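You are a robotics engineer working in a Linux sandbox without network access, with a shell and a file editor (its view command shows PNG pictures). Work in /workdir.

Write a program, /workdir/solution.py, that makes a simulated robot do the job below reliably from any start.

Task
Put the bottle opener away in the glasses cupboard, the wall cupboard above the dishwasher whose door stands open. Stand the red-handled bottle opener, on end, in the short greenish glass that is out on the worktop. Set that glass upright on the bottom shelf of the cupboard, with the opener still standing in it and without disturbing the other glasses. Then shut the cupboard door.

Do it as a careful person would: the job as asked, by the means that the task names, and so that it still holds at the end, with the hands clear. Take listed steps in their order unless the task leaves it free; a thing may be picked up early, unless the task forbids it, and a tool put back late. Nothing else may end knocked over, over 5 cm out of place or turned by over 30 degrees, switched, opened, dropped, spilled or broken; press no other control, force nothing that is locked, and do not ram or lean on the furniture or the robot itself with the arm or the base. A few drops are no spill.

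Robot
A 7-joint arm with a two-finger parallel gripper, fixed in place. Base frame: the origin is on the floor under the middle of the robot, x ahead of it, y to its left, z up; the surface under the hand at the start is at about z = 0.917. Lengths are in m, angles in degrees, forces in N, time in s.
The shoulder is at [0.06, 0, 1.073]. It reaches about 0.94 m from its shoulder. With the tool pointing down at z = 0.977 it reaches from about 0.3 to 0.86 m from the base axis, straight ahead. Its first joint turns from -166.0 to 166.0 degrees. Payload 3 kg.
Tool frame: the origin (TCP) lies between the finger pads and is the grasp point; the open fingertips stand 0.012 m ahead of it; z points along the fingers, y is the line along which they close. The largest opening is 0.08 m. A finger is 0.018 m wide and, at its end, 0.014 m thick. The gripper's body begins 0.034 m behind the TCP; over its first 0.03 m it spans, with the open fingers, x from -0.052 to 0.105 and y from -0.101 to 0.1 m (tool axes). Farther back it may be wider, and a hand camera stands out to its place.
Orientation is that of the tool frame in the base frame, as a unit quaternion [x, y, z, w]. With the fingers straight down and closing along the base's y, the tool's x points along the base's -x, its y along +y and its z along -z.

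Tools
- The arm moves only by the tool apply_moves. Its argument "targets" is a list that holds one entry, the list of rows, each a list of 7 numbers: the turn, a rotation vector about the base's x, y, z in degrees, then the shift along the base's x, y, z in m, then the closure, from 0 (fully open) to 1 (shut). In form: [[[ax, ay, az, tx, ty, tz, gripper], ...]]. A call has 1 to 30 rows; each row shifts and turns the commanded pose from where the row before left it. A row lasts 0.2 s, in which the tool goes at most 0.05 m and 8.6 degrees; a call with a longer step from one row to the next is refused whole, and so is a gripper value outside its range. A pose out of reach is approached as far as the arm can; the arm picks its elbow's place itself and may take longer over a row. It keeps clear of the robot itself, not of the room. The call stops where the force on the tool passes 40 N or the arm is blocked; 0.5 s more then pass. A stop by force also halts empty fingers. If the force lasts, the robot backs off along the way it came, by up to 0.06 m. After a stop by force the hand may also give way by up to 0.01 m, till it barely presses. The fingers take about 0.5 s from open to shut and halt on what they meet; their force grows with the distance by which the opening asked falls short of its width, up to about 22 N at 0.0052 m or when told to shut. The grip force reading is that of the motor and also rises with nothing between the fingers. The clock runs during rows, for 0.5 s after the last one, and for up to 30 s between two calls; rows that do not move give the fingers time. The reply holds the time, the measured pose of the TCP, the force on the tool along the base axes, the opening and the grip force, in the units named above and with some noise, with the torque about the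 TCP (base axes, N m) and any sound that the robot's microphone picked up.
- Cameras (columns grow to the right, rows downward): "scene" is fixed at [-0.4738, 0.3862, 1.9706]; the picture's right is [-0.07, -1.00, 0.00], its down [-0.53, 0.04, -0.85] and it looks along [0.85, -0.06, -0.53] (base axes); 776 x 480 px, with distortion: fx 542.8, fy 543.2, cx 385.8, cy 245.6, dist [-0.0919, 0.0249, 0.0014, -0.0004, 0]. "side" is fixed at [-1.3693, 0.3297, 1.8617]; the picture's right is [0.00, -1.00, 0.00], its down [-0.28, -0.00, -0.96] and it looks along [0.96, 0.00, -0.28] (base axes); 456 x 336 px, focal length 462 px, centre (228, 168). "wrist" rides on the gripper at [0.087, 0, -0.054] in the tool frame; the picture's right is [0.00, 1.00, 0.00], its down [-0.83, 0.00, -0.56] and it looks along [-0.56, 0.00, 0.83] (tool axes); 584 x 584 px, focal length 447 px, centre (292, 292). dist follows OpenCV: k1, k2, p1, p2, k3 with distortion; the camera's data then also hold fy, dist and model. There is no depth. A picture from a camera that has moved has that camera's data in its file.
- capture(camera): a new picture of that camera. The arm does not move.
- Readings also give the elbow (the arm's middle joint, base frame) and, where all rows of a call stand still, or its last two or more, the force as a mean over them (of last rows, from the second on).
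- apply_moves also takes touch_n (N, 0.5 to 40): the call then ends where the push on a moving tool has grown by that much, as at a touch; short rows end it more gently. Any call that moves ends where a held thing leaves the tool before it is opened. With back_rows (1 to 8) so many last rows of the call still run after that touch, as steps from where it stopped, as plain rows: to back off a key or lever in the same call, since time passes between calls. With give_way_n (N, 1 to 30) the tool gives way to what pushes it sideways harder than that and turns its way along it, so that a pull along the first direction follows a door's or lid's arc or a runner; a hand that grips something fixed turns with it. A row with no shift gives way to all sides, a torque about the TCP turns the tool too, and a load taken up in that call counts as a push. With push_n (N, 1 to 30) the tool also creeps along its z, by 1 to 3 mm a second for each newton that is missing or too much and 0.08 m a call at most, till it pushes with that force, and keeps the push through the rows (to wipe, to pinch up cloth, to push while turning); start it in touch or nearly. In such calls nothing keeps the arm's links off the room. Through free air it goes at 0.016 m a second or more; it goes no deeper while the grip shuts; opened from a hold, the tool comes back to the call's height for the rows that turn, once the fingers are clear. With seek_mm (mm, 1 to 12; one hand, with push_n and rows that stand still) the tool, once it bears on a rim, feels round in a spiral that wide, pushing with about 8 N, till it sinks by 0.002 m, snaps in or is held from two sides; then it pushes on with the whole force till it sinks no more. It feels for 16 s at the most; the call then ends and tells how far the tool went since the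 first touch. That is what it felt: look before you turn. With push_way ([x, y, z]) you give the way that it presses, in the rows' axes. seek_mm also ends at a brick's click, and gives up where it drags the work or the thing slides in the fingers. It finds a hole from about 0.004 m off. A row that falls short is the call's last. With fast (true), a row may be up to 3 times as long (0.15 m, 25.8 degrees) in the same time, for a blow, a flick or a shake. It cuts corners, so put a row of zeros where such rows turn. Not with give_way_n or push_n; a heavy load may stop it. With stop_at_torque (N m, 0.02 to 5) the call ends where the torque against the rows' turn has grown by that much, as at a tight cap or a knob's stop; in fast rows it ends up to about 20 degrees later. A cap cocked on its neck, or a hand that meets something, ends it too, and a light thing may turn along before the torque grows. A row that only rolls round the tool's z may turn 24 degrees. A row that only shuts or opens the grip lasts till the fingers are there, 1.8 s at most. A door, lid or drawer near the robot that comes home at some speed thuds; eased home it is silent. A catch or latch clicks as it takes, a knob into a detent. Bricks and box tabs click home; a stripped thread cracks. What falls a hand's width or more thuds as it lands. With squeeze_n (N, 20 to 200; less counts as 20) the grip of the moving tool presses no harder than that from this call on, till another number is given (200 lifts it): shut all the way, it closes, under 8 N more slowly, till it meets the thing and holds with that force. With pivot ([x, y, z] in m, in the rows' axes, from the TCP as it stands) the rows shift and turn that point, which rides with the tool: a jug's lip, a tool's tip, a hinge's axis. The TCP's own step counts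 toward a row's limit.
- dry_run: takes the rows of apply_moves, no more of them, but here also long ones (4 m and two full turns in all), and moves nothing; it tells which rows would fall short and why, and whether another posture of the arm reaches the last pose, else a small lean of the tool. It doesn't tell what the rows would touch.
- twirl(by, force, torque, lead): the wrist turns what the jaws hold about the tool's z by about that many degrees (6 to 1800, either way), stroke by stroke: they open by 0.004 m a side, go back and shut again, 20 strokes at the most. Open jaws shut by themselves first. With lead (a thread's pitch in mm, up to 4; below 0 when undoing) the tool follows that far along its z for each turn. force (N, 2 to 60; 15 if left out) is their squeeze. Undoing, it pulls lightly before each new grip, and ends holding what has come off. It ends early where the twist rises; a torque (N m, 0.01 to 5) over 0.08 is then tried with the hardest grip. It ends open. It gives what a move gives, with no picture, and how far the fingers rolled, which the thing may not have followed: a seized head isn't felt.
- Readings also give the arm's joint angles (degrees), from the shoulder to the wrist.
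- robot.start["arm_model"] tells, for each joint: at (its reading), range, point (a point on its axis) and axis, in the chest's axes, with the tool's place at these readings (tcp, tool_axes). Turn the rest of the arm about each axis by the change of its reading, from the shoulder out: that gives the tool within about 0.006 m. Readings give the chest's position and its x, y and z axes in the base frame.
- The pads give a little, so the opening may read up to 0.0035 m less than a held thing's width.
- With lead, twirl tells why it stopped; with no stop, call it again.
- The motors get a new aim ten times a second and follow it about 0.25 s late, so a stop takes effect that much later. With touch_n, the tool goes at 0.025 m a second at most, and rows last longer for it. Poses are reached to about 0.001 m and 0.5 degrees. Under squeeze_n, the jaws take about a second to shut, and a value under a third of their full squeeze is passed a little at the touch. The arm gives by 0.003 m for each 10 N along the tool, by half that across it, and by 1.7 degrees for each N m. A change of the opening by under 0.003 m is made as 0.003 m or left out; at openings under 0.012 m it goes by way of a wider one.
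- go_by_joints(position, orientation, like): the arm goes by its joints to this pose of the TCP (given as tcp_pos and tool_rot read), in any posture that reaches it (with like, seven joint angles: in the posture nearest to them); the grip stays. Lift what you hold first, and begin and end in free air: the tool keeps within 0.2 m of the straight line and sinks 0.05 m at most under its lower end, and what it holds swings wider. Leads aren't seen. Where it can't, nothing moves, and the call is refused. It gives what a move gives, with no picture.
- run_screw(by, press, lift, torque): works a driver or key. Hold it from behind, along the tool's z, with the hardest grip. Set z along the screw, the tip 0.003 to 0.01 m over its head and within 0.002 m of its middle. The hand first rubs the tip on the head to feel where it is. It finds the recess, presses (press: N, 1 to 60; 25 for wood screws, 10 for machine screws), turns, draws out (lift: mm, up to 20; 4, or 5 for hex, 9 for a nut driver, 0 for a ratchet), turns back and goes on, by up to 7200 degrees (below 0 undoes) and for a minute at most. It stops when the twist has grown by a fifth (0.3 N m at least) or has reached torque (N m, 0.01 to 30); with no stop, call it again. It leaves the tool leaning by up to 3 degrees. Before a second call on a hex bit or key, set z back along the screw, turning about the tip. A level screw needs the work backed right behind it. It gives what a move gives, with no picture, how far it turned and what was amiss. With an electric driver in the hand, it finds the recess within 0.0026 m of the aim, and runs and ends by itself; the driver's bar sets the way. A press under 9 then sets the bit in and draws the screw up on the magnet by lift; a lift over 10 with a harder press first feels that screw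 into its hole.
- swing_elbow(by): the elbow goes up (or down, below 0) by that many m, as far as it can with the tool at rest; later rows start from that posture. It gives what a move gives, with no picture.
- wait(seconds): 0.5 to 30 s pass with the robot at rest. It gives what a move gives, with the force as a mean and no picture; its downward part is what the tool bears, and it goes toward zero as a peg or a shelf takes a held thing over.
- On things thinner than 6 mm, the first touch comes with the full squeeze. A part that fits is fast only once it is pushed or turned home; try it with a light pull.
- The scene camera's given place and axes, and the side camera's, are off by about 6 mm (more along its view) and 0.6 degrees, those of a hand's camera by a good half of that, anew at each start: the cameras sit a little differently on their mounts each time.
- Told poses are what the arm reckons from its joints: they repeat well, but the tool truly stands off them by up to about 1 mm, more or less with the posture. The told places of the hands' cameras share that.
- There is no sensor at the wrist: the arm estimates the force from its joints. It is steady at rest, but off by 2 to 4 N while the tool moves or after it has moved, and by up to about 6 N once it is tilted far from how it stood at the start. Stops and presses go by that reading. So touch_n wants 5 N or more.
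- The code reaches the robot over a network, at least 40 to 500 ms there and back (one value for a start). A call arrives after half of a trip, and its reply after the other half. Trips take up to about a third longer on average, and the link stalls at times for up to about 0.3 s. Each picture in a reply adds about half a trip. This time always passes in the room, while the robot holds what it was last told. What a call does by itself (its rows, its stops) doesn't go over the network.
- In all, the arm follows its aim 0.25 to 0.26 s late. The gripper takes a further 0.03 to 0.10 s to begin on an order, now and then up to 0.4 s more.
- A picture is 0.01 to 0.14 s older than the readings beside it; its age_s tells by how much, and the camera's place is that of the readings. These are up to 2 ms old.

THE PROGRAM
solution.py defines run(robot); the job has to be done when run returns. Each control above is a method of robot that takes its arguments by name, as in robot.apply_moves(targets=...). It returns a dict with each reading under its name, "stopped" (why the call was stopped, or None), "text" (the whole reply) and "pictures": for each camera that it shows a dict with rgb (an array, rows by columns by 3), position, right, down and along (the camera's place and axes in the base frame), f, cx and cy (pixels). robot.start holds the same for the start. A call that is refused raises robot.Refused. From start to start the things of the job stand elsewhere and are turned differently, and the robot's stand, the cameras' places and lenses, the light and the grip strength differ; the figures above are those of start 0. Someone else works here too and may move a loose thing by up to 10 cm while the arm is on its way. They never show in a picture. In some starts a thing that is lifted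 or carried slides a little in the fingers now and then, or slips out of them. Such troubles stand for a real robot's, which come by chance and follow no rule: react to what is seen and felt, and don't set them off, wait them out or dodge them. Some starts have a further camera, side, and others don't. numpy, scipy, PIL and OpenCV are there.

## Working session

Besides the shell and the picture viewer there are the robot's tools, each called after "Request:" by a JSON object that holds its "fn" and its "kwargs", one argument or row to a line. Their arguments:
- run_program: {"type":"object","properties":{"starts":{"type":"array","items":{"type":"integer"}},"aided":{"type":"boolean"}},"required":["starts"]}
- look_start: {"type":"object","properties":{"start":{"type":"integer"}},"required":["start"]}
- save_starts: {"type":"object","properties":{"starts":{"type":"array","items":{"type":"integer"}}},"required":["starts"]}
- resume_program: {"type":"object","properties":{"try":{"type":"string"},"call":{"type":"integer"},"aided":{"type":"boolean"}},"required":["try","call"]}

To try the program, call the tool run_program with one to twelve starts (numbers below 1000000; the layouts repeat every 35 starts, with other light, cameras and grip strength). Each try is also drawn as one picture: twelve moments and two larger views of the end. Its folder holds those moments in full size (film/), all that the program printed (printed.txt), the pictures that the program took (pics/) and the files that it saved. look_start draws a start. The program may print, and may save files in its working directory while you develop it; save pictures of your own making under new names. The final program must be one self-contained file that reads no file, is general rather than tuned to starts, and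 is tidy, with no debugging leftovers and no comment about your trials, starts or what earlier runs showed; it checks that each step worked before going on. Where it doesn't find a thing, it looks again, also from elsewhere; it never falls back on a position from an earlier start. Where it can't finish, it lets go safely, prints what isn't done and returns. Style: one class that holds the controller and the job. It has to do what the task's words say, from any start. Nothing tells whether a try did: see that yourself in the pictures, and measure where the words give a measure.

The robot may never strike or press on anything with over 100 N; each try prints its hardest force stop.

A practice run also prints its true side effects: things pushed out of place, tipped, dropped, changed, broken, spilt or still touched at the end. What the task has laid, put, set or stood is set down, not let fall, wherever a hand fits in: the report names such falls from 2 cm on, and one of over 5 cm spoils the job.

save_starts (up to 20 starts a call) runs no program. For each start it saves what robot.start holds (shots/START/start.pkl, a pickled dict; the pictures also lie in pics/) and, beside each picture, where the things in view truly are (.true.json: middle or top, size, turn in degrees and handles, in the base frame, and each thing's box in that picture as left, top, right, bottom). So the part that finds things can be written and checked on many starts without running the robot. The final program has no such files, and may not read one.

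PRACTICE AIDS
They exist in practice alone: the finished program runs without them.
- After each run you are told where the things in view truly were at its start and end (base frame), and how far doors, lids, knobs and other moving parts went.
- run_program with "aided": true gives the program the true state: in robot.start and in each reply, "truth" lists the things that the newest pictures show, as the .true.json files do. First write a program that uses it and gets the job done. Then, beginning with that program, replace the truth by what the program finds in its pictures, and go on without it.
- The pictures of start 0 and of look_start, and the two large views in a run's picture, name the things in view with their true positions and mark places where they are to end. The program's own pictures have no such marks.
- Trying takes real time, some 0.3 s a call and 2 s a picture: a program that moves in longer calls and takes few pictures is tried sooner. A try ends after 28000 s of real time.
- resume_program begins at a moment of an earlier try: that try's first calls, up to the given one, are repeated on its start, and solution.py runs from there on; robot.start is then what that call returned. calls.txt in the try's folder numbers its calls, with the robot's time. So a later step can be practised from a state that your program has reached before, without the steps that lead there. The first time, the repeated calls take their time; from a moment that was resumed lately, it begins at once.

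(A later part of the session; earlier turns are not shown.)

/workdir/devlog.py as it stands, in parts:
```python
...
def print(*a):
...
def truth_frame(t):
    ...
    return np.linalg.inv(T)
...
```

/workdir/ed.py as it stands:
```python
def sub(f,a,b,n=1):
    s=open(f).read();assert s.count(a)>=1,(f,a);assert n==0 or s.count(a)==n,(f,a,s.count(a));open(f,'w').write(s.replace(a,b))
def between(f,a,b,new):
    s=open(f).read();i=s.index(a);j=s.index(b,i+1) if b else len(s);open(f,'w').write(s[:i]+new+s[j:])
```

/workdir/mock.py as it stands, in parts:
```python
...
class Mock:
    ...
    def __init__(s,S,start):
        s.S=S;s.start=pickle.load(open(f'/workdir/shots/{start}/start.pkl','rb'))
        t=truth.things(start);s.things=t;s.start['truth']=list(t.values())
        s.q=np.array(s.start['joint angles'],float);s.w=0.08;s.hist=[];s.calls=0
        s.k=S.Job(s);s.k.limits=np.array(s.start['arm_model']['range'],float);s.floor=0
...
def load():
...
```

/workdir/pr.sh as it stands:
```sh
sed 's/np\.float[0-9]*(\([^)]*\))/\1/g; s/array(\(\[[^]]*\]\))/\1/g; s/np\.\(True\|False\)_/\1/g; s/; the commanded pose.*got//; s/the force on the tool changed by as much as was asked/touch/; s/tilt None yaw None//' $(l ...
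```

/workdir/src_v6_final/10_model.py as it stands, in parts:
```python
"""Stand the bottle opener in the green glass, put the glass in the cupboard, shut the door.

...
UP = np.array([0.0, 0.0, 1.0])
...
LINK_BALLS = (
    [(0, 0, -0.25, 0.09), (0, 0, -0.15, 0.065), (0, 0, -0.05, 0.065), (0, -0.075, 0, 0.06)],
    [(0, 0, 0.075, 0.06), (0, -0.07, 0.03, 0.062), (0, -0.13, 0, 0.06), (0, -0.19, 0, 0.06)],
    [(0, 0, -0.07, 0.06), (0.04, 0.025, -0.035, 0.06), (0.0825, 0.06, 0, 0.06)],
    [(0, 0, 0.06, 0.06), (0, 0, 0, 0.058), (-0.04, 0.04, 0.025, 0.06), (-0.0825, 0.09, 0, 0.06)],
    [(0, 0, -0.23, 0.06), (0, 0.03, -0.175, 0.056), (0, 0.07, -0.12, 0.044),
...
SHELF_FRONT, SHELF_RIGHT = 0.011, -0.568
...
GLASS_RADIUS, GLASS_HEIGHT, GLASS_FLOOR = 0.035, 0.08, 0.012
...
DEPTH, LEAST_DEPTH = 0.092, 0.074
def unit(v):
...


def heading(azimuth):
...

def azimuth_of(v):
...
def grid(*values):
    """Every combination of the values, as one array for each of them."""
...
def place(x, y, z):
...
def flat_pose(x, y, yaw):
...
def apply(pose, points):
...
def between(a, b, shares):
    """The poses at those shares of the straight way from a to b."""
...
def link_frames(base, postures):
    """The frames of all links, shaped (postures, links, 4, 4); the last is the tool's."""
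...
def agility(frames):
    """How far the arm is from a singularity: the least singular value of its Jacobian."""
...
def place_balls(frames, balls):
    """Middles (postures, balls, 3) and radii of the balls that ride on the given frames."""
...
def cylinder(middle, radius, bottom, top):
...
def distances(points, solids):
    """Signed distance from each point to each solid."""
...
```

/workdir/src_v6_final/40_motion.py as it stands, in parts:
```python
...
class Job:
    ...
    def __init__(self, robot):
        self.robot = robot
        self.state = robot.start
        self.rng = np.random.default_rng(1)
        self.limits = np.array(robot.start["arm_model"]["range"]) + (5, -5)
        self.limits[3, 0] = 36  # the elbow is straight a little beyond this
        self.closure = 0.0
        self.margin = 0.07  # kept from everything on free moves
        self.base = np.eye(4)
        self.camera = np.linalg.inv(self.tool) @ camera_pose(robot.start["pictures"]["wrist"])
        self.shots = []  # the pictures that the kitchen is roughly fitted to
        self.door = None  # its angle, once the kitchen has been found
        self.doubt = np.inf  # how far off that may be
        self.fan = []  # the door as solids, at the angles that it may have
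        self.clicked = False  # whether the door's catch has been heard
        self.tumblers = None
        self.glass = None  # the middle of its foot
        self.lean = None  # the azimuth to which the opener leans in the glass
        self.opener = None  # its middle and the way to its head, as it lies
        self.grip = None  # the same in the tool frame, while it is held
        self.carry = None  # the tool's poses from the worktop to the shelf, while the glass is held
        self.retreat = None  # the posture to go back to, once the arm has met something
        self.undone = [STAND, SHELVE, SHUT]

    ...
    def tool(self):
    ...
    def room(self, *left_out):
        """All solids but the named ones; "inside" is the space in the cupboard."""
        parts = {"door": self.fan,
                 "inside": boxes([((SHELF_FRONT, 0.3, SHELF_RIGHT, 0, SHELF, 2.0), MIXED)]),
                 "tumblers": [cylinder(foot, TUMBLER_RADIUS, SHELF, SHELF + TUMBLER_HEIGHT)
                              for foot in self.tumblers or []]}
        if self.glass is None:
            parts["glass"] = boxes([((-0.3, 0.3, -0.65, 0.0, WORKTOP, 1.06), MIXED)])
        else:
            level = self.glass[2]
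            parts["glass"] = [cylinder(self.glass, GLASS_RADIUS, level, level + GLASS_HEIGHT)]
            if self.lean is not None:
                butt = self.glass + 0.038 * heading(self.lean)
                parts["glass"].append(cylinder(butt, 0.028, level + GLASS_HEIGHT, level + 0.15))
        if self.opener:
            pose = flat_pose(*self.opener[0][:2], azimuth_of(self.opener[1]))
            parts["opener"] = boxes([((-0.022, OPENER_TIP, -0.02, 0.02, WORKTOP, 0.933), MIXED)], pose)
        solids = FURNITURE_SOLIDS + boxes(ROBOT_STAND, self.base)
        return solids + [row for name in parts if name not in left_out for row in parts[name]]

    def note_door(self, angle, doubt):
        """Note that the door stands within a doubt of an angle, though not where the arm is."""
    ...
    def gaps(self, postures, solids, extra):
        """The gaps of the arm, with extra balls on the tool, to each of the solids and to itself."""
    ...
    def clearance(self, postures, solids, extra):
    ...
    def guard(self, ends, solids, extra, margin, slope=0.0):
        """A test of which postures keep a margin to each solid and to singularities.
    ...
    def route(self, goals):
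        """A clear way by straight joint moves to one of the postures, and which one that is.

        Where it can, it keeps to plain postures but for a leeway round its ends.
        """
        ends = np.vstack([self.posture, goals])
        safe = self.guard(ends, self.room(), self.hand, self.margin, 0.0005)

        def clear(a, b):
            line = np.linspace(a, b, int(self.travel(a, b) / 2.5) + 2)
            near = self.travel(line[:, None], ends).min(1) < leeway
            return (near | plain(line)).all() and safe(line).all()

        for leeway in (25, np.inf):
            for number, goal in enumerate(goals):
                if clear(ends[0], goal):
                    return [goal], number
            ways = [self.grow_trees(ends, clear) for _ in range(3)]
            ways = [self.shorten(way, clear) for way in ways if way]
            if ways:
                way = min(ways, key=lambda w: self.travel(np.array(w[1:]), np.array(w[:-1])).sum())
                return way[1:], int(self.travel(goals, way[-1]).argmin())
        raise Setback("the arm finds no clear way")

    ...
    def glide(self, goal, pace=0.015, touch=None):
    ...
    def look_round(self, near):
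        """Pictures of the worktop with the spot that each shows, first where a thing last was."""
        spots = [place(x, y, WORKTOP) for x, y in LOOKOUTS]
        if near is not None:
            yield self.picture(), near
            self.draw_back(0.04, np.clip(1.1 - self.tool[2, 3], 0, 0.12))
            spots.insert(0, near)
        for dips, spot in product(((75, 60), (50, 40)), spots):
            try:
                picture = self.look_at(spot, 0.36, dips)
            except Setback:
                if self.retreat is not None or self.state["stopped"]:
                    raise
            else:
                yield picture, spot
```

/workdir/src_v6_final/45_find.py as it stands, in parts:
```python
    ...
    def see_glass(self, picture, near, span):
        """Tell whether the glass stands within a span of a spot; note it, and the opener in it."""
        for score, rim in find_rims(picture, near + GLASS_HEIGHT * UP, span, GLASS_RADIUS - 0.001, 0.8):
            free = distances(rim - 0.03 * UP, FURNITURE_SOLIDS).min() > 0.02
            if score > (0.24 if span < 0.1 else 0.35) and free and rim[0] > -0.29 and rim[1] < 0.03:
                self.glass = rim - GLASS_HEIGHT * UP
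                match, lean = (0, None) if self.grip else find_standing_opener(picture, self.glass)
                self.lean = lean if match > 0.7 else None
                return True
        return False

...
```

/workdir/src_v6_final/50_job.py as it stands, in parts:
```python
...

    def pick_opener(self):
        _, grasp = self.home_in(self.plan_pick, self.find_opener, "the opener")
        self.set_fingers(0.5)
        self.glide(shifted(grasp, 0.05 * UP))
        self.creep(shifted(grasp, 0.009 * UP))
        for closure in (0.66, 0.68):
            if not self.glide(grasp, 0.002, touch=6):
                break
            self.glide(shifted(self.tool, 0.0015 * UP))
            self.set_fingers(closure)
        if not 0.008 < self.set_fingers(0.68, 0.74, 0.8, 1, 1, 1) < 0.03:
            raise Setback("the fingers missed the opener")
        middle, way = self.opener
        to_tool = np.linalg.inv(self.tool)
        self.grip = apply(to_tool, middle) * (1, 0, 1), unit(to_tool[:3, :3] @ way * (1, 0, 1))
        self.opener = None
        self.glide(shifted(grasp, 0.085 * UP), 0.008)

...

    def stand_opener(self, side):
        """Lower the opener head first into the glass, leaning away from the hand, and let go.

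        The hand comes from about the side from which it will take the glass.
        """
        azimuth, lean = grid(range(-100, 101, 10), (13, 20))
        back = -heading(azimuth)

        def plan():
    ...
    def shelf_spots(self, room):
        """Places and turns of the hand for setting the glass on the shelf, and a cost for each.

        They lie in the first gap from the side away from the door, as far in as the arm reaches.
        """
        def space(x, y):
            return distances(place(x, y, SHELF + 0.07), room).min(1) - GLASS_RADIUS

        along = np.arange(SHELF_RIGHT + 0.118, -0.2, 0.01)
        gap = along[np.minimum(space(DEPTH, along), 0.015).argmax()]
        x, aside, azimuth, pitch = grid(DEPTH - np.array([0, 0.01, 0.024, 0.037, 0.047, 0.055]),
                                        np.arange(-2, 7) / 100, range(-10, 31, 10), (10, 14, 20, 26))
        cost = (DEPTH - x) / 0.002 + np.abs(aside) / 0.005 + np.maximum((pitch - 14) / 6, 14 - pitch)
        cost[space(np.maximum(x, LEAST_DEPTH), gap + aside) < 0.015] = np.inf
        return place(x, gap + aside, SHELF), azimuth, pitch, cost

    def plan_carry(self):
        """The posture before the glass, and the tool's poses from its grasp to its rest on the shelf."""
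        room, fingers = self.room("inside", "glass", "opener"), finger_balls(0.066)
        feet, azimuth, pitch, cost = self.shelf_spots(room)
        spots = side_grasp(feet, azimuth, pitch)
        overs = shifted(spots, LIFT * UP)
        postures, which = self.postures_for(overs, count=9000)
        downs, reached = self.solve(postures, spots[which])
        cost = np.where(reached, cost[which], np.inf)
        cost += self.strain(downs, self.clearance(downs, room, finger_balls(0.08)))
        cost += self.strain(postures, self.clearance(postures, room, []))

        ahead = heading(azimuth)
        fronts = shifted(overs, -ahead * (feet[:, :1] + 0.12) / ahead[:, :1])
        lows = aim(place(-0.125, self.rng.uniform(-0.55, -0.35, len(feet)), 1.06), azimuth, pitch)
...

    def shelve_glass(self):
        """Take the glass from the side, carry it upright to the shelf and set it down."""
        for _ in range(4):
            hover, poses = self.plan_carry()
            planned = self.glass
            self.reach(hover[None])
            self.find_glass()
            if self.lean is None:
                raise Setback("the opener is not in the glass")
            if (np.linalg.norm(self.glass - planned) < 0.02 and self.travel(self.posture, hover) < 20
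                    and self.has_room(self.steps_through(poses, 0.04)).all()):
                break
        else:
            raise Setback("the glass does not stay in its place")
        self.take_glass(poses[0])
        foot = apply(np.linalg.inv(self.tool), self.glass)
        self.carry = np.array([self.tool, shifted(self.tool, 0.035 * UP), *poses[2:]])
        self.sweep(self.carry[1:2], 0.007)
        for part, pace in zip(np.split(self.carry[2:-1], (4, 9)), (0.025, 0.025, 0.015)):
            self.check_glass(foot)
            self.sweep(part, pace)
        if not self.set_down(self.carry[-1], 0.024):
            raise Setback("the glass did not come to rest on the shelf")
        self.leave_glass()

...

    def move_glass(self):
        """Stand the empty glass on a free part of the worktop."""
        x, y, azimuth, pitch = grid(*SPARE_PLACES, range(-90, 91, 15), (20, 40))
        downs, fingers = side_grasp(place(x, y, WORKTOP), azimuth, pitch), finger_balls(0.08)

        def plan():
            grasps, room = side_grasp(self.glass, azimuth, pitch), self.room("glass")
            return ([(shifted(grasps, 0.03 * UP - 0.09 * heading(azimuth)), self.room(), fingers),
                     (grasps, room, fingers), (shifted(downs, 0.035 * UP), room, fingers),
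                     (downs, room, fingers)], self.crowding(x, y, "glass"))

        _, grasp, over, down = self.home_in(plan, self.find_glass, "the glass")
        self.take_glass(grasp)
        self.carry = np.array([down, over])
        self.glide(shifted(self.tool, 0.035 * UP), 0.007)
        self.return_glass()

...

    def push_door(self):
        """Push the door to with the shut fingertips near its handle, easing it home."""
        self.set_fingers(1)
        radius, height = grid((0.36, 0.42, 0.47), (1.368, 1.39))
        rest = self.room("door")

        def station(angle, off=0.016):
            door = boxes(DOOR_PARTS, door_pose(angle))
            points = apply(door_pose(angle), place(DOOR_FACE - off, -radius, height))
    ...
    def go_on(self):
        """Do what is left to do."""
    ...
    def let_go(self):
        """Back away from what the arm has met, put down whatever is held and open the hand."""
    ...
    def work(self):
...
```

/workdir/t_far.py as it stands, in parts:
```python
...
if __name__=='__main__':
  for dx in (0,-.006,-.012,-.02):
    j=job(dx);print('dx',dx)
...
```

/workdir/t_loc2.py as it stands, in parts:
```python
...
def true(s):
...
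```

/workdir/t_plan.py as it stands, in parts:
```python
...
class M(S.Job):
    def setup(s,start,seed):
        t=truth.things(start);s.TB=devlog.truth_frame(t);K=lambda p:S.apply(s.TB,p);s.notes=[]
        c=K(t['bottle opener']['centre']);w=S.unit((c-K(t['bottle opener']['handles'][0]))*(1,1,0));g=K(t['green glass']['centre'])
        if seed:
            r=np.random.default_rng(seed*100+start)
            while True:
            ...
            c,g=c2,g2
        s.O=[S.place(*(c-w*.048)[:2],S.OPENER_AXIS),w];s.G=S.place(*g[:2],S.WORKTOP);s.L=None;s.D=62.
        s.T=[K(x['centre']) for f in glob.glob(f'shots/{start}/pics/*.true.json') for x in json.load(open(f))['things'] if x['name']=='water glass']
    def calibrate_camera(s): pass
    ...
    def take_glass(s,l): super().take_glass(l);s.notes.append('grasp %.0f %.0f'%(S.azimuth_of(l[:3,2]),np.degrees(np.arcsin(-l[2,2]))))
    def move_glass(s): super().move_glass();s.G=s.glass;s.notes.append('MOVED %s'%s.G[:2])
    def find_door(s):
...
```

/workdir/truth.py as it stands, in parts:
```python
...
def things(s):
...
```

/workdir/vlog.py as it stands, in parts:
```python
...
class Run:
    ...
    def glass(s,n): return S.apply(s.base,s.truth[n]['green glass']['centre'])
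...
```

```bash
cd /workdir && cat > t_stress.py <<'EOF'
"""planning stress test: limited view, slips, moved things, kitchen estimate errors"""
import sys,os;sys.path.insert(0,'/workdir')
import mock,numpy as np,devlog,time,inspect,truth,glob,json,pickle,traceback
np.set_printoptions(precision=3,suppress=True,linewidth=200)
S=mock.load();V=os.environ.get('V')
def who(a=1,b=5): return '/'.join(f.function for f in inspect.stack(0)[a+1:b+1] if f.function not in('work','go_on','<module>','<genexpr>'))
class M(S.Job):
    def setup(s,start,seed):
        s.r=r=np.random.default_rng(seed*100+start);s.rng=np.random.default_rng(seed)
        t=truth.things(start);TB=devlog.truth_frame(t);s.notes=[]
        e=r.uniform(-1,1,3)*(.009,.006,.5)
        s.E=S.flat_pose(e[0],e[1]-.45,e[2])@S.flat_pose(0,.45,0);s.TB=s.E@TB;s.true=TB;K=lambda p:S.apply(s.TB,p)
        c=K(t['bottle opener']['centre']);w=S.unit((c-K(t['bottle opener']['handles'][0]))*(1,1,0));g=K(t['green glass']['centre'])
        s.O=[S.place(*(c-w*.048)[:2],S.OPENER_AXIS),w];s.G=S.place(*g[:2],S.WORKTOP);s.L=None;s.D=62.
        s.T=[K(x['centre']) for f in glob.glob(f'shots/{start}/pics/*.true.json') for x in json.load(open(f))['things'] if x['name']=='water glass']
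        s.slipO=r.choice([0,1,1,2]);s.slipG=r.choice([0,1,1,2]);s.moveO=r.random()<.4;s.moveG=r.choice([0,0,1,2,3]);s.holdG=False;s.seen=0;s.hit=1
    def fine(s,o,w,g):
        L=o+np.linspace(-.02,.12,9)[:,None]*w
        return np.linalg.norm((L-g)[:,:2],axis=1).min()>.06 and L[:,0].min()>-.28 and L[:,0].max()<.26 and L[:,1].min()>-.62 and -.25<g[0]<.22 and -.56<g[1]<-.06 and np.linalg.norm(g[:2]-(.127,-.018))>.13
    def shove(s,what):
        m,rad=S.place_balls(S.link_frames(s.base,s.posture),S.LINK_BALLS[:-1]+(S.LINK_BALLS[-1]+s.hand,))
        for _ in range(200):
            d=S.heading(s.r.uniform(0,360))*s.r.uniform(.03,.1)
            if what=='O':
                o,w=s.O[0]+d,S.heading(S.azimuth_of(s.O[1])+s.r.uniform(-30,30))
                if s.fine(o,w,s.G): s.O=[o,w];s.notes.append('[O moved]');return
            elif s.fine(*(s.O or [np.array([0,-.3,9.])+S.place(0,0,0),S.UP]),s.G+d) if s.O else (-.25<(s.G+d)[0]<.22 and -.56<(s.G+d)[1]<-.06 and np.linalg.norm((s.G+d)[:2]-(.127,-.018))>.13):
                if (S.distances(m[0],[S.cylinder(s.G+d,.035,.91,1.06 if s.L is not None else .99)])[:,0]-rad).min()>.02:
                    s.G=s.G+d;s.notes.append('[G moved]');return
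    def calibrate_camera(s): pass
    def find_kitchen_roughly(s): s.base=s.TB;s.note_door(62.,10)
    def picture(s): return s.tool@s.camera
    def visible(s,C,P,low=450):
        p=S.apply(np.linalg.inv(C),P);u=292+447*p[:,:2]/p[:,2:]
        return (p[:,2]>0.03).all() and (p[:,2]<.7).all() and u.min()>0 and u[:,0].max()<584 and u[:,1].max()<low+60
    def rims(s,C,mid,span,*a):
        if abs(mid[2]-1.459)<1e-6: return [(1,p) for p in s.T]
        if s.glass is not None and s.glass[2]>1.2: return [(1,s.glass+.08*S.UP)]
        rim=s.G+.08*S.UP
        ok=s.visible(C,rim+.02*S.heading(np.arange(0,360,90.))) and np.abs(rim-mid)[:2].max()<span
        return [(.7 if ok else 0,rim)]
    def lying(s,C):
        if s.O is None or s.L is not None or not s.visible(C,s.O[0]+np.array([[-.02],[.11]])*s.O[1],430): return 0,None,None
        return (1.1,*s.O)
    def check_grip(s): pass
    def check_glass(s,f): pass
    def set_fingers(s,*c):
        w=inspect.stack(0)[1].function
        s.robot.floor={'pick_opener':.021,'take_glass':.067}.get(w,0) if c[-1]==1 else 0
        if c[-1]==1 and w=='take_glass': s.holdG=True
        if c[-1]==1 and w=='pick_opener': s.wasO,s.O=s.O,None
        return super().set_fingers(*c)
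    def set_down(s,pose,b): s.glide(pose,.003);return True
    def creep(s,g): s.glide(g)
    def command(s,name,**a):
        n=len(s.robot.hist);r=super().command(name,**a);H=np.array(s.robot.hist[n:])
        if len(H) and not s.holdG and s.G[2]<1.2 and not any(f.function in('stand_opener','take_glass','leave_glass') and inspect.stack(0)[2].function!='follow' and 'reach' not in who(1,8) for f in inspect.stack(0)[1:6]):
            g=s.clearance(H,[S.cylinder(s.G,.035,.91,.99)],s.hand).min()
            if g<0 and g<s.hit: s.hit=g;s.notes.append('HITGLASS %.3f %s'%(g,who(1,8)))
        return r
    def sweep(s,p,pace,touch=None):
        w=[f.function for f in inspect.stack(0)[1:4]]
        if touch==12 and 'push_door' in w[0]: s.clicked=True
        slipO=w[1]=='pick_opener' and s.grip and s.slipO
        slipG=w[0]=='shelve_glass' and pace==.007 and s.slipG
        if slipO or slipG: p=S.between(s.tool,p[-1],s.r.uniform(.3,1))
        try: r=super().sweep(p,pace,touch and -1)
        except RuntimeError: s.notes.append('!'+'/'.join(w));raise
        if slipO or slipG:
            s.robot.floor=0;s.robot.w=0;s.state=dict(s.state,width=0.)
            if slipO: s.slipO-=1;s.O=[s.wasO[0]+S.place(*s.r.normal(0,.004,2),0),S.heading(S.azimuth_of(s.wasO[1])+s.r.normal(0,6))]
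            else: s.slipG-=1;s.holdG=False;s.G=s.G+S.place(*s.r.normal(0,.004,2),0)
            raise RuntimeError('slip')
        return r
    def reach(s,P):
        n=super().reach(P);w=who(1,6)
        if 'look_at' not in w:
            if 'pick_opener' in w and s.moveO: s.moveO=False;s.shove('O')
            if s.moveG and ['','stand_opener','shelve_glass','move_glass'][s.moveG] in w: s.moveG=0;s.shove('G')
        return n
    def lay_opener(s): super().lay_opener();s.O=s.opener;s.notes.append('LAID')
    def release(s):
        w=inspect.stack(0)[1].function
        if w=='stand_opener': s.L=S.azimuth_of(s.tool[:3,2])
        if w=='leave_glass' and s.holdG: s.G=s.glass;s.holdG=False
        super().release()
    def push_glass_in(s): x=s.glass[0];super().push_glass_in();s.notes.append('PUSHED true %.3f to %.3f'%(x-s.E[0,3],s.glass[0]-s.E[0,3]))
    def push_door(s): super().push_door();s.D=0.
    def move_glass(s): super().move_glass();s.notes.append('MOVED %s'%s.G[:2])
    def find_door(s):
        S.edge_score=lambda p,e,poses:1.5-np.abs(-S.azimuth_of(poses[:,:3,0])-s.D)
        super().find_door()
    def route(s,goals):
        try: return super().route(goals)
        except RuntimeError:
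            s.notes.append('NOWAY '+who(2,7))
            if sum('NOWAY' in n for n in s.notes)>14: raise KeyboardInterrupt
            if V:
                E=np.vstack([s.posture,goals]);g=s.gaps(E,s.room(),s.hand)
                for q,r in zip(E[:4],g): print(q.round(),[(int(i),round(float(r[i]),3)) for i in np.argsort(r)[:5]],S.agility(S.link_frames(s.base,q)))
            raise
for a in sys.argv[1:]:
    seed,start=[int(x) for x in a.split(':')]
    m=mock.Mock(S,start);t=time.time();j=M(m);j.setup(start,seed)
    S.search=lambda *a:(np.zeros(3),9);S.edge_score=lambda p,e,poses:np.ones(1)
    S.find_rims=j.rims;S.find_lying_opener=j.lying;S.find_standing_opener=lambda *a:(0,None) if j.L is None else (.9,j.L)
    S.print=lambda *a:j.notes.append(' '.join(a)[:60].replace('Setback: ','~') if not a[0].startswith('Done') else 'ok')
    try: j.work()
    except KeyboardInterrupt: j.notes.append('GAVE UP')
    except Exception: j.notes.append('CRASH '+traceback.format_exc()[-600:])
    print(a,'OK ' if j.notes[-1]=='ok' else 'BAD','calls',m.calls,'t %.0f'%(time.time()-t),' | '.join(j.notes),flush=True)
EOF
export OMP_NUM_THREADS=1 OPENBLAS_NUM_THREADS=1 MALLOC_TRIM_THRESHOLD_=2000000000 MALLOC_MMAP_THRESHOLD_=1000000000
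(timeout 560 python t_stress.py $(for s in 0 2 4 6 8 10 12 14; do echo 1:$s; done) > st_a.txt 2>&1 &  timeout 560 python t_stress.py $(for s in 1 3 5 9 11 13 21 7; do echo 1:$s; done) > st_b.txt 2>&1; wait); cut -c1-400 st_a.txt st_b.txt
```

```text
1:0 BAD calls 116 t 72 ~slip. | ~the glass is not before the fingers. | ~the glass is not before the fingers. | ~the glass is not before the fingers. | ~the glass is not before the fingers. | ~the glass is not before the fingers. | ~the glass is not before the fingers. | ~the glass is not before the fingers. | ~the glass is not before the fingers. | ~the glass is not before the fingers. | ~the gla
1:2 BAD calls 168 t 74 ~slip. | LAID | [G moved] | ~the glass is not before the fingers. | ~the glass is not before the fingers. | ~the glass is not before the fingers. | ~the glass is not before the fingers. | ~the glass is not before the fingers. | ~the glass is not before the fingers. | ~the glass is not before the fingers. | ~the glass is not before the fingers. | ~the glass is not before the 
1:4 BAD calls 73 t 41 [O moved] | ~the arm cannot reach the opener. | ~the glass is not before the fingers. | ~the glass is not before the fingers. | ~the glass is not before the fingers. | ~the glass is not before the fingers. | ~the glass is not before the fingers. | ~the glass is not before the fingers. | ~the glass is not before the fingers. | ~the glass is not before the fingers. | ~the glass
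1:6 BAD calls 136 t 68 ~slip. | ~slip. | ~the glass is not before the fingers. | ~the glass is not before the fingers. | ~the glass is not before the fingers. | ~the glass is not before the fingers. | ~the glass is not before the fingers. | ~the glass is not before the fingers. | ~the glass is not before the fingers. | ~the glass is not before the fingers. | ~the glass is not before the fingers. |
1:8 BAD calls 99 t 71 [O moved] | ~the glass is not before the fingers. | ~the glass is not before the fingers. | ~the glass is not before the fingers. | ~the glass is not before the fingers. | ~the glass is not before the fingers. | ~the glass is not before the fingers. | ~the glass is not before the fingers. | ~the glass is not before the fingers. | ~the glass is not before the fingers. | ~the g
1:10 BAD calls 128 t 72 [O moved] | ~slip. | ~the glass is not before the fingers. | ~the glass is not before the fingers. | ~the glass is not before the fingers. | ~the glass is not before the fingers. | ~the glass is not before the fingers. | ~the glass is not before the fingers. | ~the glass is not before the fingers. | ~the glass is not before the fingers. | ~the glass is not before the finger
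1:1 BAD calls 124 t 73 [O moved] | ~slip. | ~the glass is not before the fingers. | ~the glass is not before the fingers. | ~the glass is not before the fingers. | ~the glass is not before the fingers. | ~the glass is not before the fingers. | ~the glass is not before the fingers. | ~the glass is not before the fingers. | ~the glass is not before the fingers. | ~the glass is not before the fingers
1:3 BAD calls 119 t 63 ~slip. | ~the glass is not before the fingers. | ~the glass is not before the fingers. | ~the glass is not before the fingers. | ~the glass is not before the fingers. | ~the glass is not before the fingers. | ~the glass is not before the fingers. | ~the glass is not before the fingers. | ~the glass is not before the fingers. | ~the glass is not before the fingers. | ~the gla
1:5 BAD calls 250 t 144 [O moved] | ~the opener does not stay in its place. | ~the opener does not stay in its place. | ~the opener does not stay in its place. | ~the opener does not stay in its place. | ~the glass is not before the fingers. | ~the opener does not stay in its place. | ~the opener does not stay in its place. | ~the opener does not stay in its place. | ~the opener does not stay in i
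1:9 BAD calls 121 t 76 ~the glass is not before the fingers. | ~the glass is not before the fingers. | ~the glass is not before the fingers. | ~the glass is not before the fingers. | ~the glass is not before the fingers. | ~the glass is not before the fingers. | ~the glass is not before the fingers. | ~the glass is not before the fingers. | ~the glass is not before the fingers. | ~the glass is not
```

```bash
cd /workdir && cat src/30_fine.py; sed -n 1,80p src/20_view.py
```

```text
def shades(picture):
    """How light and how wood-coloured each pixel is, in steps of a clear contrast."""
    rgb = smooth(picture, 0.8)
    red, green = rgb[..., 0], rgb[..., 1]
    return {"light": np.log(rgb.mean(-1) + 12) / 0.5, "wood": (red - green) / (red + green + 40) / 0.08}


def edge_score(picture, edges, poses):
    """How well the picture shows the edges, for each of the poses that they might have."""
    images, total = shades(picture), 0.0
    for a, b, side, shade in edges:
        line = np.linspace(a, b, 20)
        points = np.vstack([line, line[10] + 0.002 * np.array(side)])
        pixels = project(picture, points @ np.swapaxes(poses[:, :3, :3], 1, 2) + poses[:, None, :3, 3])
        normal = unit(pixels[:, 11] - pixels[:, 10])[:, ::-1] * (1, -1)
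        normal *= np.sign(((pixels[:, -1] - pixels[:, 10]) * normal).sum(1, keepdims=True))
        for width in (1.2, 2.5, 5):
            more, less = (sample(images[shade], pixels[:, :-1] + way * normal[:, None], np.nan)
                          for way in (width, -width))
            total += np.nan_to_num(np.tanh(more - less)).mean(1) / 3
    return total


def search(score, spans, count):
    """Where within three spans about zero a score of many places at once is greatest.

    The best nodes of a grid are followed into ever finer grids, as the peak may be narrow.
    """
    steps, around = np.array(spans) / (count // 2), grid(*[(-1, 0, 1)] * 3).T
    nodes = grid(*[np.arange(count) - count // 2] * 3).T
    for _ in range(4):
        best = nodes[np.argsort(score(*(nodes * steps).T))[-200:]]
        nodes, steps = np.unique(np.vstack(2 * best[:, None] + around), axis=0), steps / 2
    scores = score(*(nodes * steps).T)
    return nodes[scores.argmax()] * steps, scores.max()


def finger_score(picture, opening, shifts):
    """How well a picture in the tool frame shows both fingers, if they are shifted so."""
    return sum(edge_score(picture, PAD_EDGES, shifted(np.diag([1.0, side, 1, 1]),
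                                                      shifts + (0, side * opening / 2, 0)))
               for side in (-1, 1))


def find_rims(picture, middle, span, radius, contrast):
    """Level, bright rings within a span of a point, best first, as (score, place)."""
    size = max(int(picture["f"] * 0.004 / np.linalg.norm(picture["position"] - middle)), 2)
    disc = cv2.getStructuringElement(cv2.MORPH_ELLIPSE, (2 * size + 1,) * 2)
    ridges = np.tanh(cv2.morphologyEx(shades(picture)["light"], cv2.MORPH_TOPHAT, disc) / contrast)
    steps = np.arange(-span - 0.045, span + 0.045, 0.001)
    plane = middle + place(steps[:, None], steps, 0)
    off = np.abs(np.hypot(*np.mgrid[-45:46, -45:46]) / 1000 - radius)
    on, beside = off < 0.001, (off > 0.004) & (off < 0.008)
    scores = cv2.filter2D(sample(ridges, project(picture, plane)), -1,
                          on / on.sum() - beside / beside.sum())[45:-45, 45:-45]
    plane, rims = plane[45:-45, 45:-45], []
    for _ in range(10):
        best = np.unravel_index(scores.argmax(), scores.shape)
        rims.append((scores[best], plane[best]))
        scores[np.linalg.norm(plane - plane[best], axis=-1) < 2 * radius - 0.005] = -1
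    return rims


def red_patches(picture):
    """The outlines of the largest red patches, without their blur and their dim reflections."""
    red, green, blue = np.moveaxis(smooth(picture, 1.0), -1, 0)
    excess, near, far = red - green, np.ones((7, 7)), np.ones((41, 41))
    mask = (excess > 0.3 * (red + green) + 6) & (green - blue < 0.3 * excess)
    mask &= excess > np.maximum(cv2.dilate(excess, near) / 2, cv2.dilate(excess * mask, far) / 4)
    mask = cv2.morphologyEx(np.uint8(mask), cv2.MORPH_CLOSE, near)
    outlines = cv2.findContours(mask, cv2.RETR_EXTERNAL, cv2.CHAIN_APPROX_SIMPLE)[0]
    return [outline[:, 0] for outline in sorted(outlines, key=cv2.contourArea, reverse=True)[:4]
            if cv2.contourArea(outline) > 150]


def filled(picture, pixels):
    mask = np.zeros(picture["rgb"].shape[:2], np.uint8)
    return cv2.fillConvexPoly(mask, cv2.convexHull(np.int32(pixels * 16)), 1, shift=4)


def handle_match(picture, patch, middle, way):
    """The overlap of a filled patch with the opener's handle, if that points along the way."""
    across = unit(np.cross(way, (0.3, 0.5, 0.8)))
    circle = heading(np.arange(0, 360, 20.0))[:, :2] @ (across, np.cross(way, across))
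    points = np.vstack([middle + along * way + radius * circle for along, radius in HANDLE])
    handle = filled(picture, project(picture, points))
    return cv2.countNonZero(handle & patch) / max(cv2.countNonZero(handle | patch), 1)


def find_lying_opener(picture):
    """The best match for the opener on the worktop, its middle and the way to its head."""
    best = (0.0, None, None)
    for outline in red_patches(picture):
        rays = pixel_rays(picture, outline) @ camera_pose(picture)[:3, :3].T
        if rays[:, 2].max() > -0.1:
            continue
        points = picture["position"] + rays * (OPENER_AXIS - picture["position"][2]) / rays[:, 2:]
        (x, y), (length, width), angle = cv2.minAreaRect(np.float32(points[:, :2]))
        if not 0.05 < max(length, width) < 0.2:
            continue
        patch = filled(picture, outline)
        for head in angle + 90 * (width > length) + np.array([0, 180]):
            start = (*((x, y) - 0.022 * heading(head)[:2]), head)
            found, match = climb(lambda v: handle_match(picture, patch, place(*v[:2], OPENER_AXIS),
                                                        heading(v[2])), start, (0.004, 0.004, 4), 4)
            middle, way = place(*found[:2], OPENER_AXIS), heading(found[2])
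            ring = middle + OPENER_RING * way - 0.007 * UP
            match += min(find_rims(picture, ring, 0.006, RING_RADIUS, 0.6)[0][0], 0.4) / 2
            if match > best[0]:
                best = (match, middle, way)
    return best


def find_standing_opener(picture, foot):
    """The best match for the opener in a glass with its foot there, and the azimuth of its lean."""
    def match(patch, lean, tilt, off):
        way = -unit(UP + np.tan(np.radians(tilt)) * heading(lean))
        at_rim = foot + GLASS_HEIGHT * UP + min(abs(off), 0.027) * heading(lean)
        middle = at_rim - way * ((GLASS_HEIGHT - GLASS_FLOOR) / way[2] + OPENER_TIP)
        return handle_match(picture, patch, middle, way) * (abs(tilt) < 42)

    best = (0.0, None)
    for outline in red_patches(picture):
        patch = filled(picture, outline)
        start = max(grid(range(0, 360, 15), (14, 24, 34), [0.023]).T, key=lambda v: match(patch, *v))
        found, score = climb(lambda v: match(patch, *v), start, (8, 5, 0.003), 2)
        if score > best[0]:
            best = (score, found[0])
    return best


def held_opener_match(picture, middle, way):
    """The best match for the opener between the fingers, about as given in the tool frame."""
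    def match(patch, x, z, angle):
        turned = Rotation.from_euler("y", angle, degrees=True).apply(way)
        change = np.hypot(x, z) / 0.5 + abs(angle) / 1000
        return handle_match(picture, patch, middle + (x, 0, z), turned) - change

    best = 0.0
    for outline, angle in product(red_patches(picture), (0, 20, 45, 70)):
        patch = filled(picture, outline)
        best = max(best, climb(lambda v: match(patch, *v), (0, 0, angle), (0.003, 0.003, 6), 3)[1])
    return best


def camera_pose(picture):
    pose = np.eye(4)
    pose[:3] = np.stack([picture[k] for k in ("right", "down", "along", "position")], 1)
    return pose


def seen_from(pose, picture):
    return dict(picture, **dict(zip(("right", "down", "along", "position"), pose[:3].T)))


def lens(picture):
    matrix = np.array([[picture["f"], 0, picture["cx"] - 0.5],
                       [0, picture.get("fy", picture["f"]), picture["cy"] - 0.5], [0, 0, 1]])
    return matrix, np.array(picture.get("dist", np.zeros(5)), float)


def pixel_rays(picture, pixels):
    """Unit rays through pixels, in the camera's own axes."""
    flat = cv2.undistortPoints(np.float64(pixels)[:, None], *lens(picture))[:, 0]
    return unit(np.c_[flat, np.ones(len(flat))])


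def project(picture, points):
    """Where points appear in a picture of the hand camera; far outside it if behind the lens."""
    pose = camera_pose(picture)
    local = (points - pose[:3, 3]) @ pose[:3, :3]
    pixels = local @ lens(picture)[0].T
    ahead = local[..., 2:] > 0.01
    return np.where(ahead, pixels[..., :2] / np.maximum(local[..., 2:], 0.01), -1e3)


def sample(image, pixels, outside=0.0):
    """The image's values at an array of pixels, which is shaped (rows, columns, 2)."""
    return cv2.remap(np.float32(image), np.float32(pixels), None, cv2.INTER_LINEAR,
                     borderMode=cv2.BORDER_CONSTANT, borderValue=(outside,) * 3)


def ramp(value, low, high):
    return np.clip((value - low) / (high - low), 0, 1)


def smooth(picture, sigma):
    return cv2.GaussianBlur(np.float32(picture["rgb"]), (0, 0), sigma)


def warmth(rgb):
    return (rgb[..., 0] - rgb[..., 2]) / (rgb.sum(-1) + 45)


def surface_looks(picture, sigma):
    """For each pixel, how much it looks DARK, like WOOD and PALE."""
    rgb = smooth(picture, sigma)
    grey, warm = rgb.mean(-1), warmth(rgb)
    wood = ramp(warm - np.percentile(warm[grey > 60], 10), 0.09, 0.16)
    white = np.percentile(grey, 97) + 60
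    dark = (1 - wood) * ramp(grey / white, 0.28, 0.16)
    return np.stack([dark, wood, 1 - wood - dark], -1)


def climb(score, start, steps, halvings):
    """Pattern search for the greatest score; returns the place and its score."""
    best, steps = np.array(start, float), np.array(steps, float)
    moves = np.unique(grid(*[(-1, 0, 1)] * len(best)).T * (steps > 0), axis=0)
    moves = moves[np.abs(moves).sum(1) > 0]
    top = score(best)
    for _ in range(halvings):
        for _ in range(8):
            tries = best + moves * steps
            scores = [score(values) for values in tries]
            if max(scores) <= top:
                break
            best, top = tries[np.argmax(scores)], max(scores)
        steps /= 2
    return best, top


def ray_evidence(picture, arm_balls, count):
    """About so many rays of a picture (base frame) that miss the robot, and how each look suits them.
```

```bash
cd /workdir && python - <<'EOF'
from ed import sub
sub('t_stress.py',"ok=s.visible(C,rim+.02*S.heading(np.arange(0,360,90.))) and","ok=s.visible(C,rim+.01*S.heading(np.arange(0,360,90.)),500) and")
sub('t_stress.py',"np.array([[-.02],[.11]])*s.O[1],430)","np.array([[-.015],[.06]])*s.O[1],500)")
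EOF
cat > stress.sh <<'EOF'
# usage: stress.sh out seeds starts...
export OMP_NUM_THREADS=1 OPENBLAS_NUM_THREADS=1 MALLOC_TRIM_THRESHOLD_=2000000000 MALLOC_MMAP_THRESHOLD_=1000000000
out=$1; seeds=$2; shift; shift; starts=${@:-$(seq 0 34)}
for k in $seeds; do for s in $starts; do echo $k:$s; done; done | xargs -P2 -n3 python t_stress.py > $out 2>&1
EOF
bash stress.sh st_base.txt "1 2"; grep -c "OK " st_base.txt;  sed 's/~slip. | //g' st_base.txt | grep -v "t [0-9]* \(\[. moved\] | \)*ok$" | cut -c1-330
```

```text
Still running in the background as job /tmp/bash_jobs.1000/0a6f950e086a (pid 12528).
```

```bash
cd /workdir; wc -l st_base.txt; grep -c "OK " st_base.txt;  sed 's/~slip. | //g' st_base.txt | grep -v "t [0-9]* \(\[. moved\] | \)*ok$" | cut -c1-330
```

```text
47 st_base.txt
44
1:4 OK  calls 71 t 32 [O moved] | ~the arm cannot reach the opener. | MOVED [-0.141 -0.15 ] | ok
1:2 OK  calls 114 t 44 LAID | [G moved] | ok
1:5 BAD calls 127 t 69 [O moved] | !glide/push_door/push_door | ~there is no room for the arm. | ~the cupboard door is not to be seen. | ~the cupboard door is not to be seen. | ~the cupboard door is not to be seen. | ~the cupboard door is not to be seen. | ~the cupboard door is not to be seen. | ~the cupboard door is not to be s
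1:7 OK  calls 97 t 32 [G moved] | PUSHED true 0.034 to 0.074 | ok
1:11 OK  calls 91 t 158 NOWAY reach/go/look_at/look_round/find_glass | NOWAY reach/go/look_at/look_round/find_glass | NOWAY reach/go/look_at/look_round/find_glass | NOWAY reach/go/look_at/look_round/find_glass | NOWAY reach/go/look_at/look_round/find_glass | [G moved] | ok
1:14 BAD calls 27 t 278 NOWAY reach/go/look_at/look_round/find_glass | NOWAY reach/go/look_at/look_round/find_glass | NOWAY reach/go/look_at/look_round/find_glass | NOWAY reach/go/look_at/look_round/find_glass | NOWAY reach/go/look_at/look_round/find_glass | NOWAY reach/go/look_at/look_round/find_glass | NOWAY reach/go/look_at/l
1:21 OK  calls 105 t 82 NOWAY reach/go/look_at/look_round/find_glass | ok
1:31 OK  calls 121 t 63 [O moved] | LAID | ok
2:7 OK  calls 116 t 37 PUSHED true 0.044 to 0.084 | ok
2:4 BAD calls 406 t 116 [O moved] | LAID | ~the arm cannot reach the glass. | LAID | LAID | ~the arm cannot reach the glass. | LAID | LAID | ~the arm cannot reach the glass. | LAID | LAID | ~the arm cannot reach the glass. | LAID | LAID | ~the arm cannot reach the glass. | LAID | LAID | ~the arm cannot reach the glass. | LAID | 
```

```bash
cd /workdir; wc -l st_base.txt; grep -c "OK " st_base.txt;  sed 's/~slip. | //g' st_base.txt | grep -v "t [0-9]* \(\[. moved\] | \)*ok$" | cut -c1-330 | tail -n +11; bash pr.sh runs/026_start221; cut -c1-100 runs/026_start221/calls.txt | tail -50 | tr '\n' ';'
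```

```text
68 st_base.txt
63
2:11 BAD calls 25 t 273 [O moved] | NOWAY reach/go/look_at/look_round/find_glass | NOWAY reach/go/look_at/look_round/find_glass | NOWAY reach/go/look_at/look_round/find_glass | NOWAY reach/go/look_at/look_round/find_glass | NOWAY reach/go/look_at/look_round/find_glass | NOWAY reach/go/look_at/look_round/find_glass | NOWAY reach/
2:14 BAD calls 25 t 268 NOWAY reach/go/look_at/look_round/find_glass | NOWAY reach/go/look_at/look_round/find_glass | NOWAY reach/go/look_at/look_round/find_glass | NOWAY reach/go/look_at/look_round/find_glass | NOWAY reach/go/look_at/look_round/find_glass | NOWAY reach/go/look_at/look_round/find_glass | NOWAY reach/go/look_at/l
2:19 OK  calls 93 t 64 [O moved] | NOWAY reach/go/look_at/look_round/find_glass | ok
2:26 OK  calls 123 t 59 LAID | [G moved] | ok
2:32 OK  calls 97 t 61 [O moved] | NOWAY reach/push_door/push_door/shut_door | ~the arm finds no clear way. | ok
Setback: there is no room for the arm.
Done: the glass stands in the shut cupboard with the opener in it.
43 91.5 s capture;44 94.2 s apply_moves;45 95.5 s apply_moves;46 101.6 s apply_moves;47 104.8 s apply_moves;48 107.5 s apply_moves;49 107.9 s capture;50 113.8 s go_by_joints;51 115.7 s go_by_joints;52 117.5 s go_by_joints;53 117.9 s capture;54 120.2 s apply_moves;55 120.5 s capture;56 123.3 s apply_moves;57 123.7 s capture;58 126.5 s apply_moves;59 128.4 s apply_moves;60 128.7 s capture;61 132.6 s apply_moves;62 132.9 s capture;63 139.2 s apply_moves;64 139.6 s capture;65 145.2 s apply_moves;66 147.6 s apply_moves;67 150.6 s apply_moves;68 152.7 s apply_moves;69 155.3 s apply_moves;70 155.6 s capture;71 157.3 s apply_moves;72 164.9 s go_by_joints;73 166.4 s go_by_joints;74 168.9 s go_by_joints;75 170.6 s go_by_joints;76 172.0 s go_by_joints;77 173.9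 s go_by_joints;78 175.8 s go_by_joints;79 177.6 s go_by_joints;80 179.2 s go_by_joints;81 180.9 s apply_moves;82 184.1 s apply_moves;83 185.5 s apply_moves;84 192.7 s apply_moves;85 198.0 s apply_moves;86 203.2 s apply_moves;87 208.2 s apply_moves;88 215.1 s apply_moves;89 216.9 s apply_moves;90 219.4 s go_by_joints;91 221.0 s go_by_joints;92 221.3 s capture;
```

```bash
cd /workdir && python - <<'EOF'
from ed import sub
f='src/40_motion.py'
sub(f,"""        self.lean = None  # the azimuth""","""        self.play = 0.0  # how far it may have been moved from there
        self.lean = None  # the azimuth""")
sub(f,"""            parts["glass"] = [cylinder(self.glass, GLASS_RADIUS, level, level + GLASS_HEIGHT)]
            if self.lean is not None:
                butt = self.glass + 0.038 * heading(self.lean)
                parts["glass"].append(cylinder(butt, 0.028, level + GLASS_HEIGHT, level + 0.15))
""","""            shapes = [(self.glass, GLASS_RADIUS, level, level + GLASS_HEIGHT)]
            if self.lean is not None:
                butt = self.glass + 0.038 * heading(self.lean)
                shapes.append((butt, 0.028, level + GLASS_HEIGHT, level + 0.15))
            parts["glass"] = [cylinder(middle, radius + play, bottom, top)
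                              for middle, radius, bottom, top in shapes for play in {0.0, self.play}]
""")
sub(f,"""        Where it can, it keeps to plain postures but for a leeway round its ends.
        \"\"\"
        ends = np.vstack([self.posture, goals])
        safe = self.guard(ends, self.room(), self.hand, self.margin, 0.0005)
""","""        Where it can, it keeps the whole margin, and to plain postures but for a leeway round its ends.
        \"\"\"
        ends = np.vstack([self.posture, goals])
""")
sub(f,"""        for leeway in (25, np.inf):
""","""        for leeway, share, slope in ((25, 1, 0.0005), (np.inf, 1, 0.0005), (np.inf, 0.5, 0.00015)):
            safe = self.guard(ends, self.room(), self.hand, share * self.margin, slope)
""")
f='src/45_find.py'
sub(f,"""                self.glass = rim - GLASS_HEIGHT * UP
""","""                self.glass, self.play = rim - GLASS_HEIGHT * UP, 0.0
""")
sub(f,"""                return
            self.glass = None
""","""                return
            self.play = 0.1
""")
f='src/50_job.py'
sub(f,"""        x, aside, azimuth, pitch = grid(DEPTH - np.array([0, 0.01, 0.024, 0.037, 0.047, 0.055]),
                                        np.arange(-2, 7) / 100, range(-10, 31, 10), (10, 14, 20, 26))
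""","""        x, aside, azimuth, pitch = grid(DEPTH - np.array([0, 10, 24, 37, 47, 55, 61, 67]) / 1000,
                                        np.arange(-2, 7) / 100, range(-10, 31, 10), (10, 14, 20, 26))
""")
sub(f,"count=9000","count=12000")
EOF
./build.sh; export OMP_NUM_THREADS=1 OPENBLAS_NUM_THREADS=1 MALLOC_TRIM_THRESHOLD_=2000000000 MALLOC_MMAP_THRESHOLD_=1000000000; pkill -f t_stress; python t_far.py | grep -v "st 13"; (python t_stress.py 1:14 2:11 2:14 1:11 > st_a.txt & python t_stress.py 1:21 2:19 2:32 1:5 1:4 > st_b.txt; wait); cut -c1-400 st_a.txt st_b.txt
```

```text
[-0.883 -0.503]
dx 0
  starts 439 finite 414 x [0.019 0.02  0.025 0.031]
  ok [ 0.019 -0.449  1.428] -9.999999999999998 14.0
  starts 449 finite 422 x [0.019 0.02  0.025 0.031]
  ok [ 0.025 -0.459  1.428] -9.999999999999998 14.0
dx -0.006
  starts 210 finite 202 x [0.019 0.025]
  ok [ 0.019 -0.45   1.428] 0.0 14.0
  starts 192 finite 188 x [0.019 0.025]
  ok [ 0.019 -0.469  1.428] -9.999999999999998 14.0
dx -0.012
  starts 49 finite 48 x [0.019]
  ok [ 0.019 -0.45   1.428] 0.0 10.0
  starts 46 finite 44 x [0.019]
  ok [ 0.019 -0.45   1.428] 0.0 10.0
dx -0.02
  starts 0 finite 0 x 
   the arm finds no way through
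  starts 0 finite 0 x 
   the arm finds no way through
1:14 OK  calls 88 t 44 ~slip. | ~slip. | ok
2:11 OK  calls 99 t 59 [O moved] | ~slip. | ~slip. | ok
2:14 OK  calls 90 t 53 ~slip. | [G moved] | ~slip. | ~slip. | ok
1:11 OK  calls 101 t 46 ~slip. | [G moved] | ~slip. | ok
1:21 OK  calls 99 t 47 ~slip. | ~slip. | ~slip. | ok
2:19 OK  calls 91 t 44 [O moved] | ~slip. | ~slip. | ~slip. | ok
2:32 OK  calls 99 t 42 [O moved] | ~slip. | ~slip. | ~slip. | ok
1:5 OK  calls 91 t 39 [O moved] | ~slip. | ~slip. | ok
1:4 OK  calls 78 t 33 [O moved] | ~the arm cannot reach the opener. | MOVED [-0.14  -0.151] | ok
```

```bash
cd /workdir && python - <<'EOF'
from ed import sub
f='src/50_job.py'
sub(f,"range(-10, 31, 10), (10, 14, 20, 26))","range(-10, 31, 10), (5, 10, 14, 20, 26))")
sub(f,"""        cost[space(""","""        cost += np.maximum(SHELF_FRONT + 0.026 - x, 0) / 0.0002  # where its foot juts over the edge
        cost[space(""")
sub(f,"count=12000","count=14000")
EOF
./build.sh; export OMP_NUM_THREADS=1 OPENBLAS_NUM_THREADS=1 MALLOC_TRIM_THRESHOLD_=2000000000 MALLOC_MMAP_THRESHOLD_=1000000000; sed -i 's/for dx in (0,-.006,-.012,-.02)/for dx in (.006,0,-.006,-.012,-.02)/' t_far.py; python t_far.py | grep -v "st 13" &
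cat > t_24.py <<'EOF'
import sys;sys.argv=sys.argv[:1]
exec(open('t_stress.py').read())
seed,start=2,4
m=mock.Mock(S,start);j=M(m);j.setup(start,seed)
S.search=lambda *a:(np.zeros(3),9);S.edge_score=lambda p,e,poses:np.ones(1)
S.find_rims=j.rims;S.find_lying_opener=j.lying;S.find_standing_opener=lambda *a:(0,None) if j.L is None else (.9,j.L)
oc=j.choose
def ch(legs,costs,what):
    try: return oc(legs,costs,what)
    except RuntimeError:
        print('fail',what,who(1,6),'glass',j.glass,'O',j.O,'grip',j.grip,j.notes);raise
j.choose=ch
op=j.pick_opener
def po():
    op();print('picked',j.grip,j.tool[:3,3])
j.pick_opener=po
for k in range(4):
    try: j.let_go();j.go_on();print('ok');break
    except RuntimeError as e: print(e)
EOF
python t_24.py; wait
```

```text
[-0.883 -0.503]
dx 0.006
  starts 1050 finite 947 x [0.019 0.02  0.025 0.026 0.03  0.031 0.039]
  ok [ 0.031 -0.45   1.428] 0.0 14.0
  starts 1061 finite 945 x [0.019 0.02  0.025 0.026 0.031 0.032 0.039]
  ok [ 0.031 -0.45   1.428] 0.0 14.0
dx 0
  starts 712 finite 654 x [0.019 0.02  0.025 0.026 0.031 0.039]
  ok [ 0.031 -0.45   1.428] 0.0 10.0
  starts 692 finite 629 x [0.019 0.02  0.025 0.026 0.031]
  ok [ 0.031 -0.449  1.428] -10.0 10.0
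dx -0.006
  starts 396 finite 371 x [0.019 0.02  0.025 0.031]
  ok [ 0.031 -0.45   1.428] 0.0 5.0
  starts 366 finite 346 x [0.019 0.025 0.031]
  ok [ 0.031 -0.45   1.428] 0.0 5.0
dx -0.012
  starts 138 finite 130 x [0.019 0.025]
  ok [ 0.025 -0.45   1.428] 0.0 5.0
  starts 128 finite 124 x [0.019 0.025]
  ok [ 0.025 -0.45   1.428] 0.0 5.0
dx -0.02
  starts 0 finite 0 x 
   the arm finds no way through
  starts 5 finite 5 x [0.019]
  ok [ 0.019 -0.45   1.428] 0.0 5.0
slip
picked (array([-0.045, -0.   ,  0.021]), array([ 0.94 ,  0.   , -0.342])) [-0.023 -0.262  1.011]
picked (array([-0.045, -0.   ,  0.021]), array([ 0.94 ,  0.   , -0.342])) [-0.165 -0.193  1.011]
fail the glass go/home_in/stand_opener glass [-0.021 -0.426  0.91 ] O None grip (array([-0.045, -0.   ,  0.021]), array([ 0.94 ,  0.   , -0.342])) ['[O moved]', 'LAID']
the arm cannot reach the glass
picked (array([-0.045, -0.   ,  0.021]), array([ 0.94 ,  0.   , -0.342])) [-0.165 -0.193  1.011]
picked (array([-0.045,  0.   ,  0.021]), array([ 0.94 , -0.   , -0.342])) [-0.165 -0.193  1.011]
fail the glass go/home_in/stand_opener glass [-0.021 -0.426  0.91 ] O None grip (array([-0.045,  0.   ,  0.021]), array([ 0.94 , -0.   , -0.342])) ['[O moved]', 'LAID', 'LAID', 'LAID']
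the arm cannot reach the glass
picked (array([-0.045, -0.   ,  0.021]), array([ 0.94 ,  0.   , -0.342])) [-0.165 -0.193  1.011]
picked (array([-0.045, -0.   ,  0.021]), array([ 0.94 ,  0.   , -0.342])) [-0.165 -0.193  1.011]
fail the glass go/home_in/stand_opener glass [-0.021 -0.426  0.91 ] O None grip (array([-0.045, -0.   ,  0.021]), array([ 0.94 ,  0.   , -0.342])) ['[O moved]', 'LAID', 'LAID', 'LAID', 'LAID', 'LAID']
the arm cannot reach the glass
```

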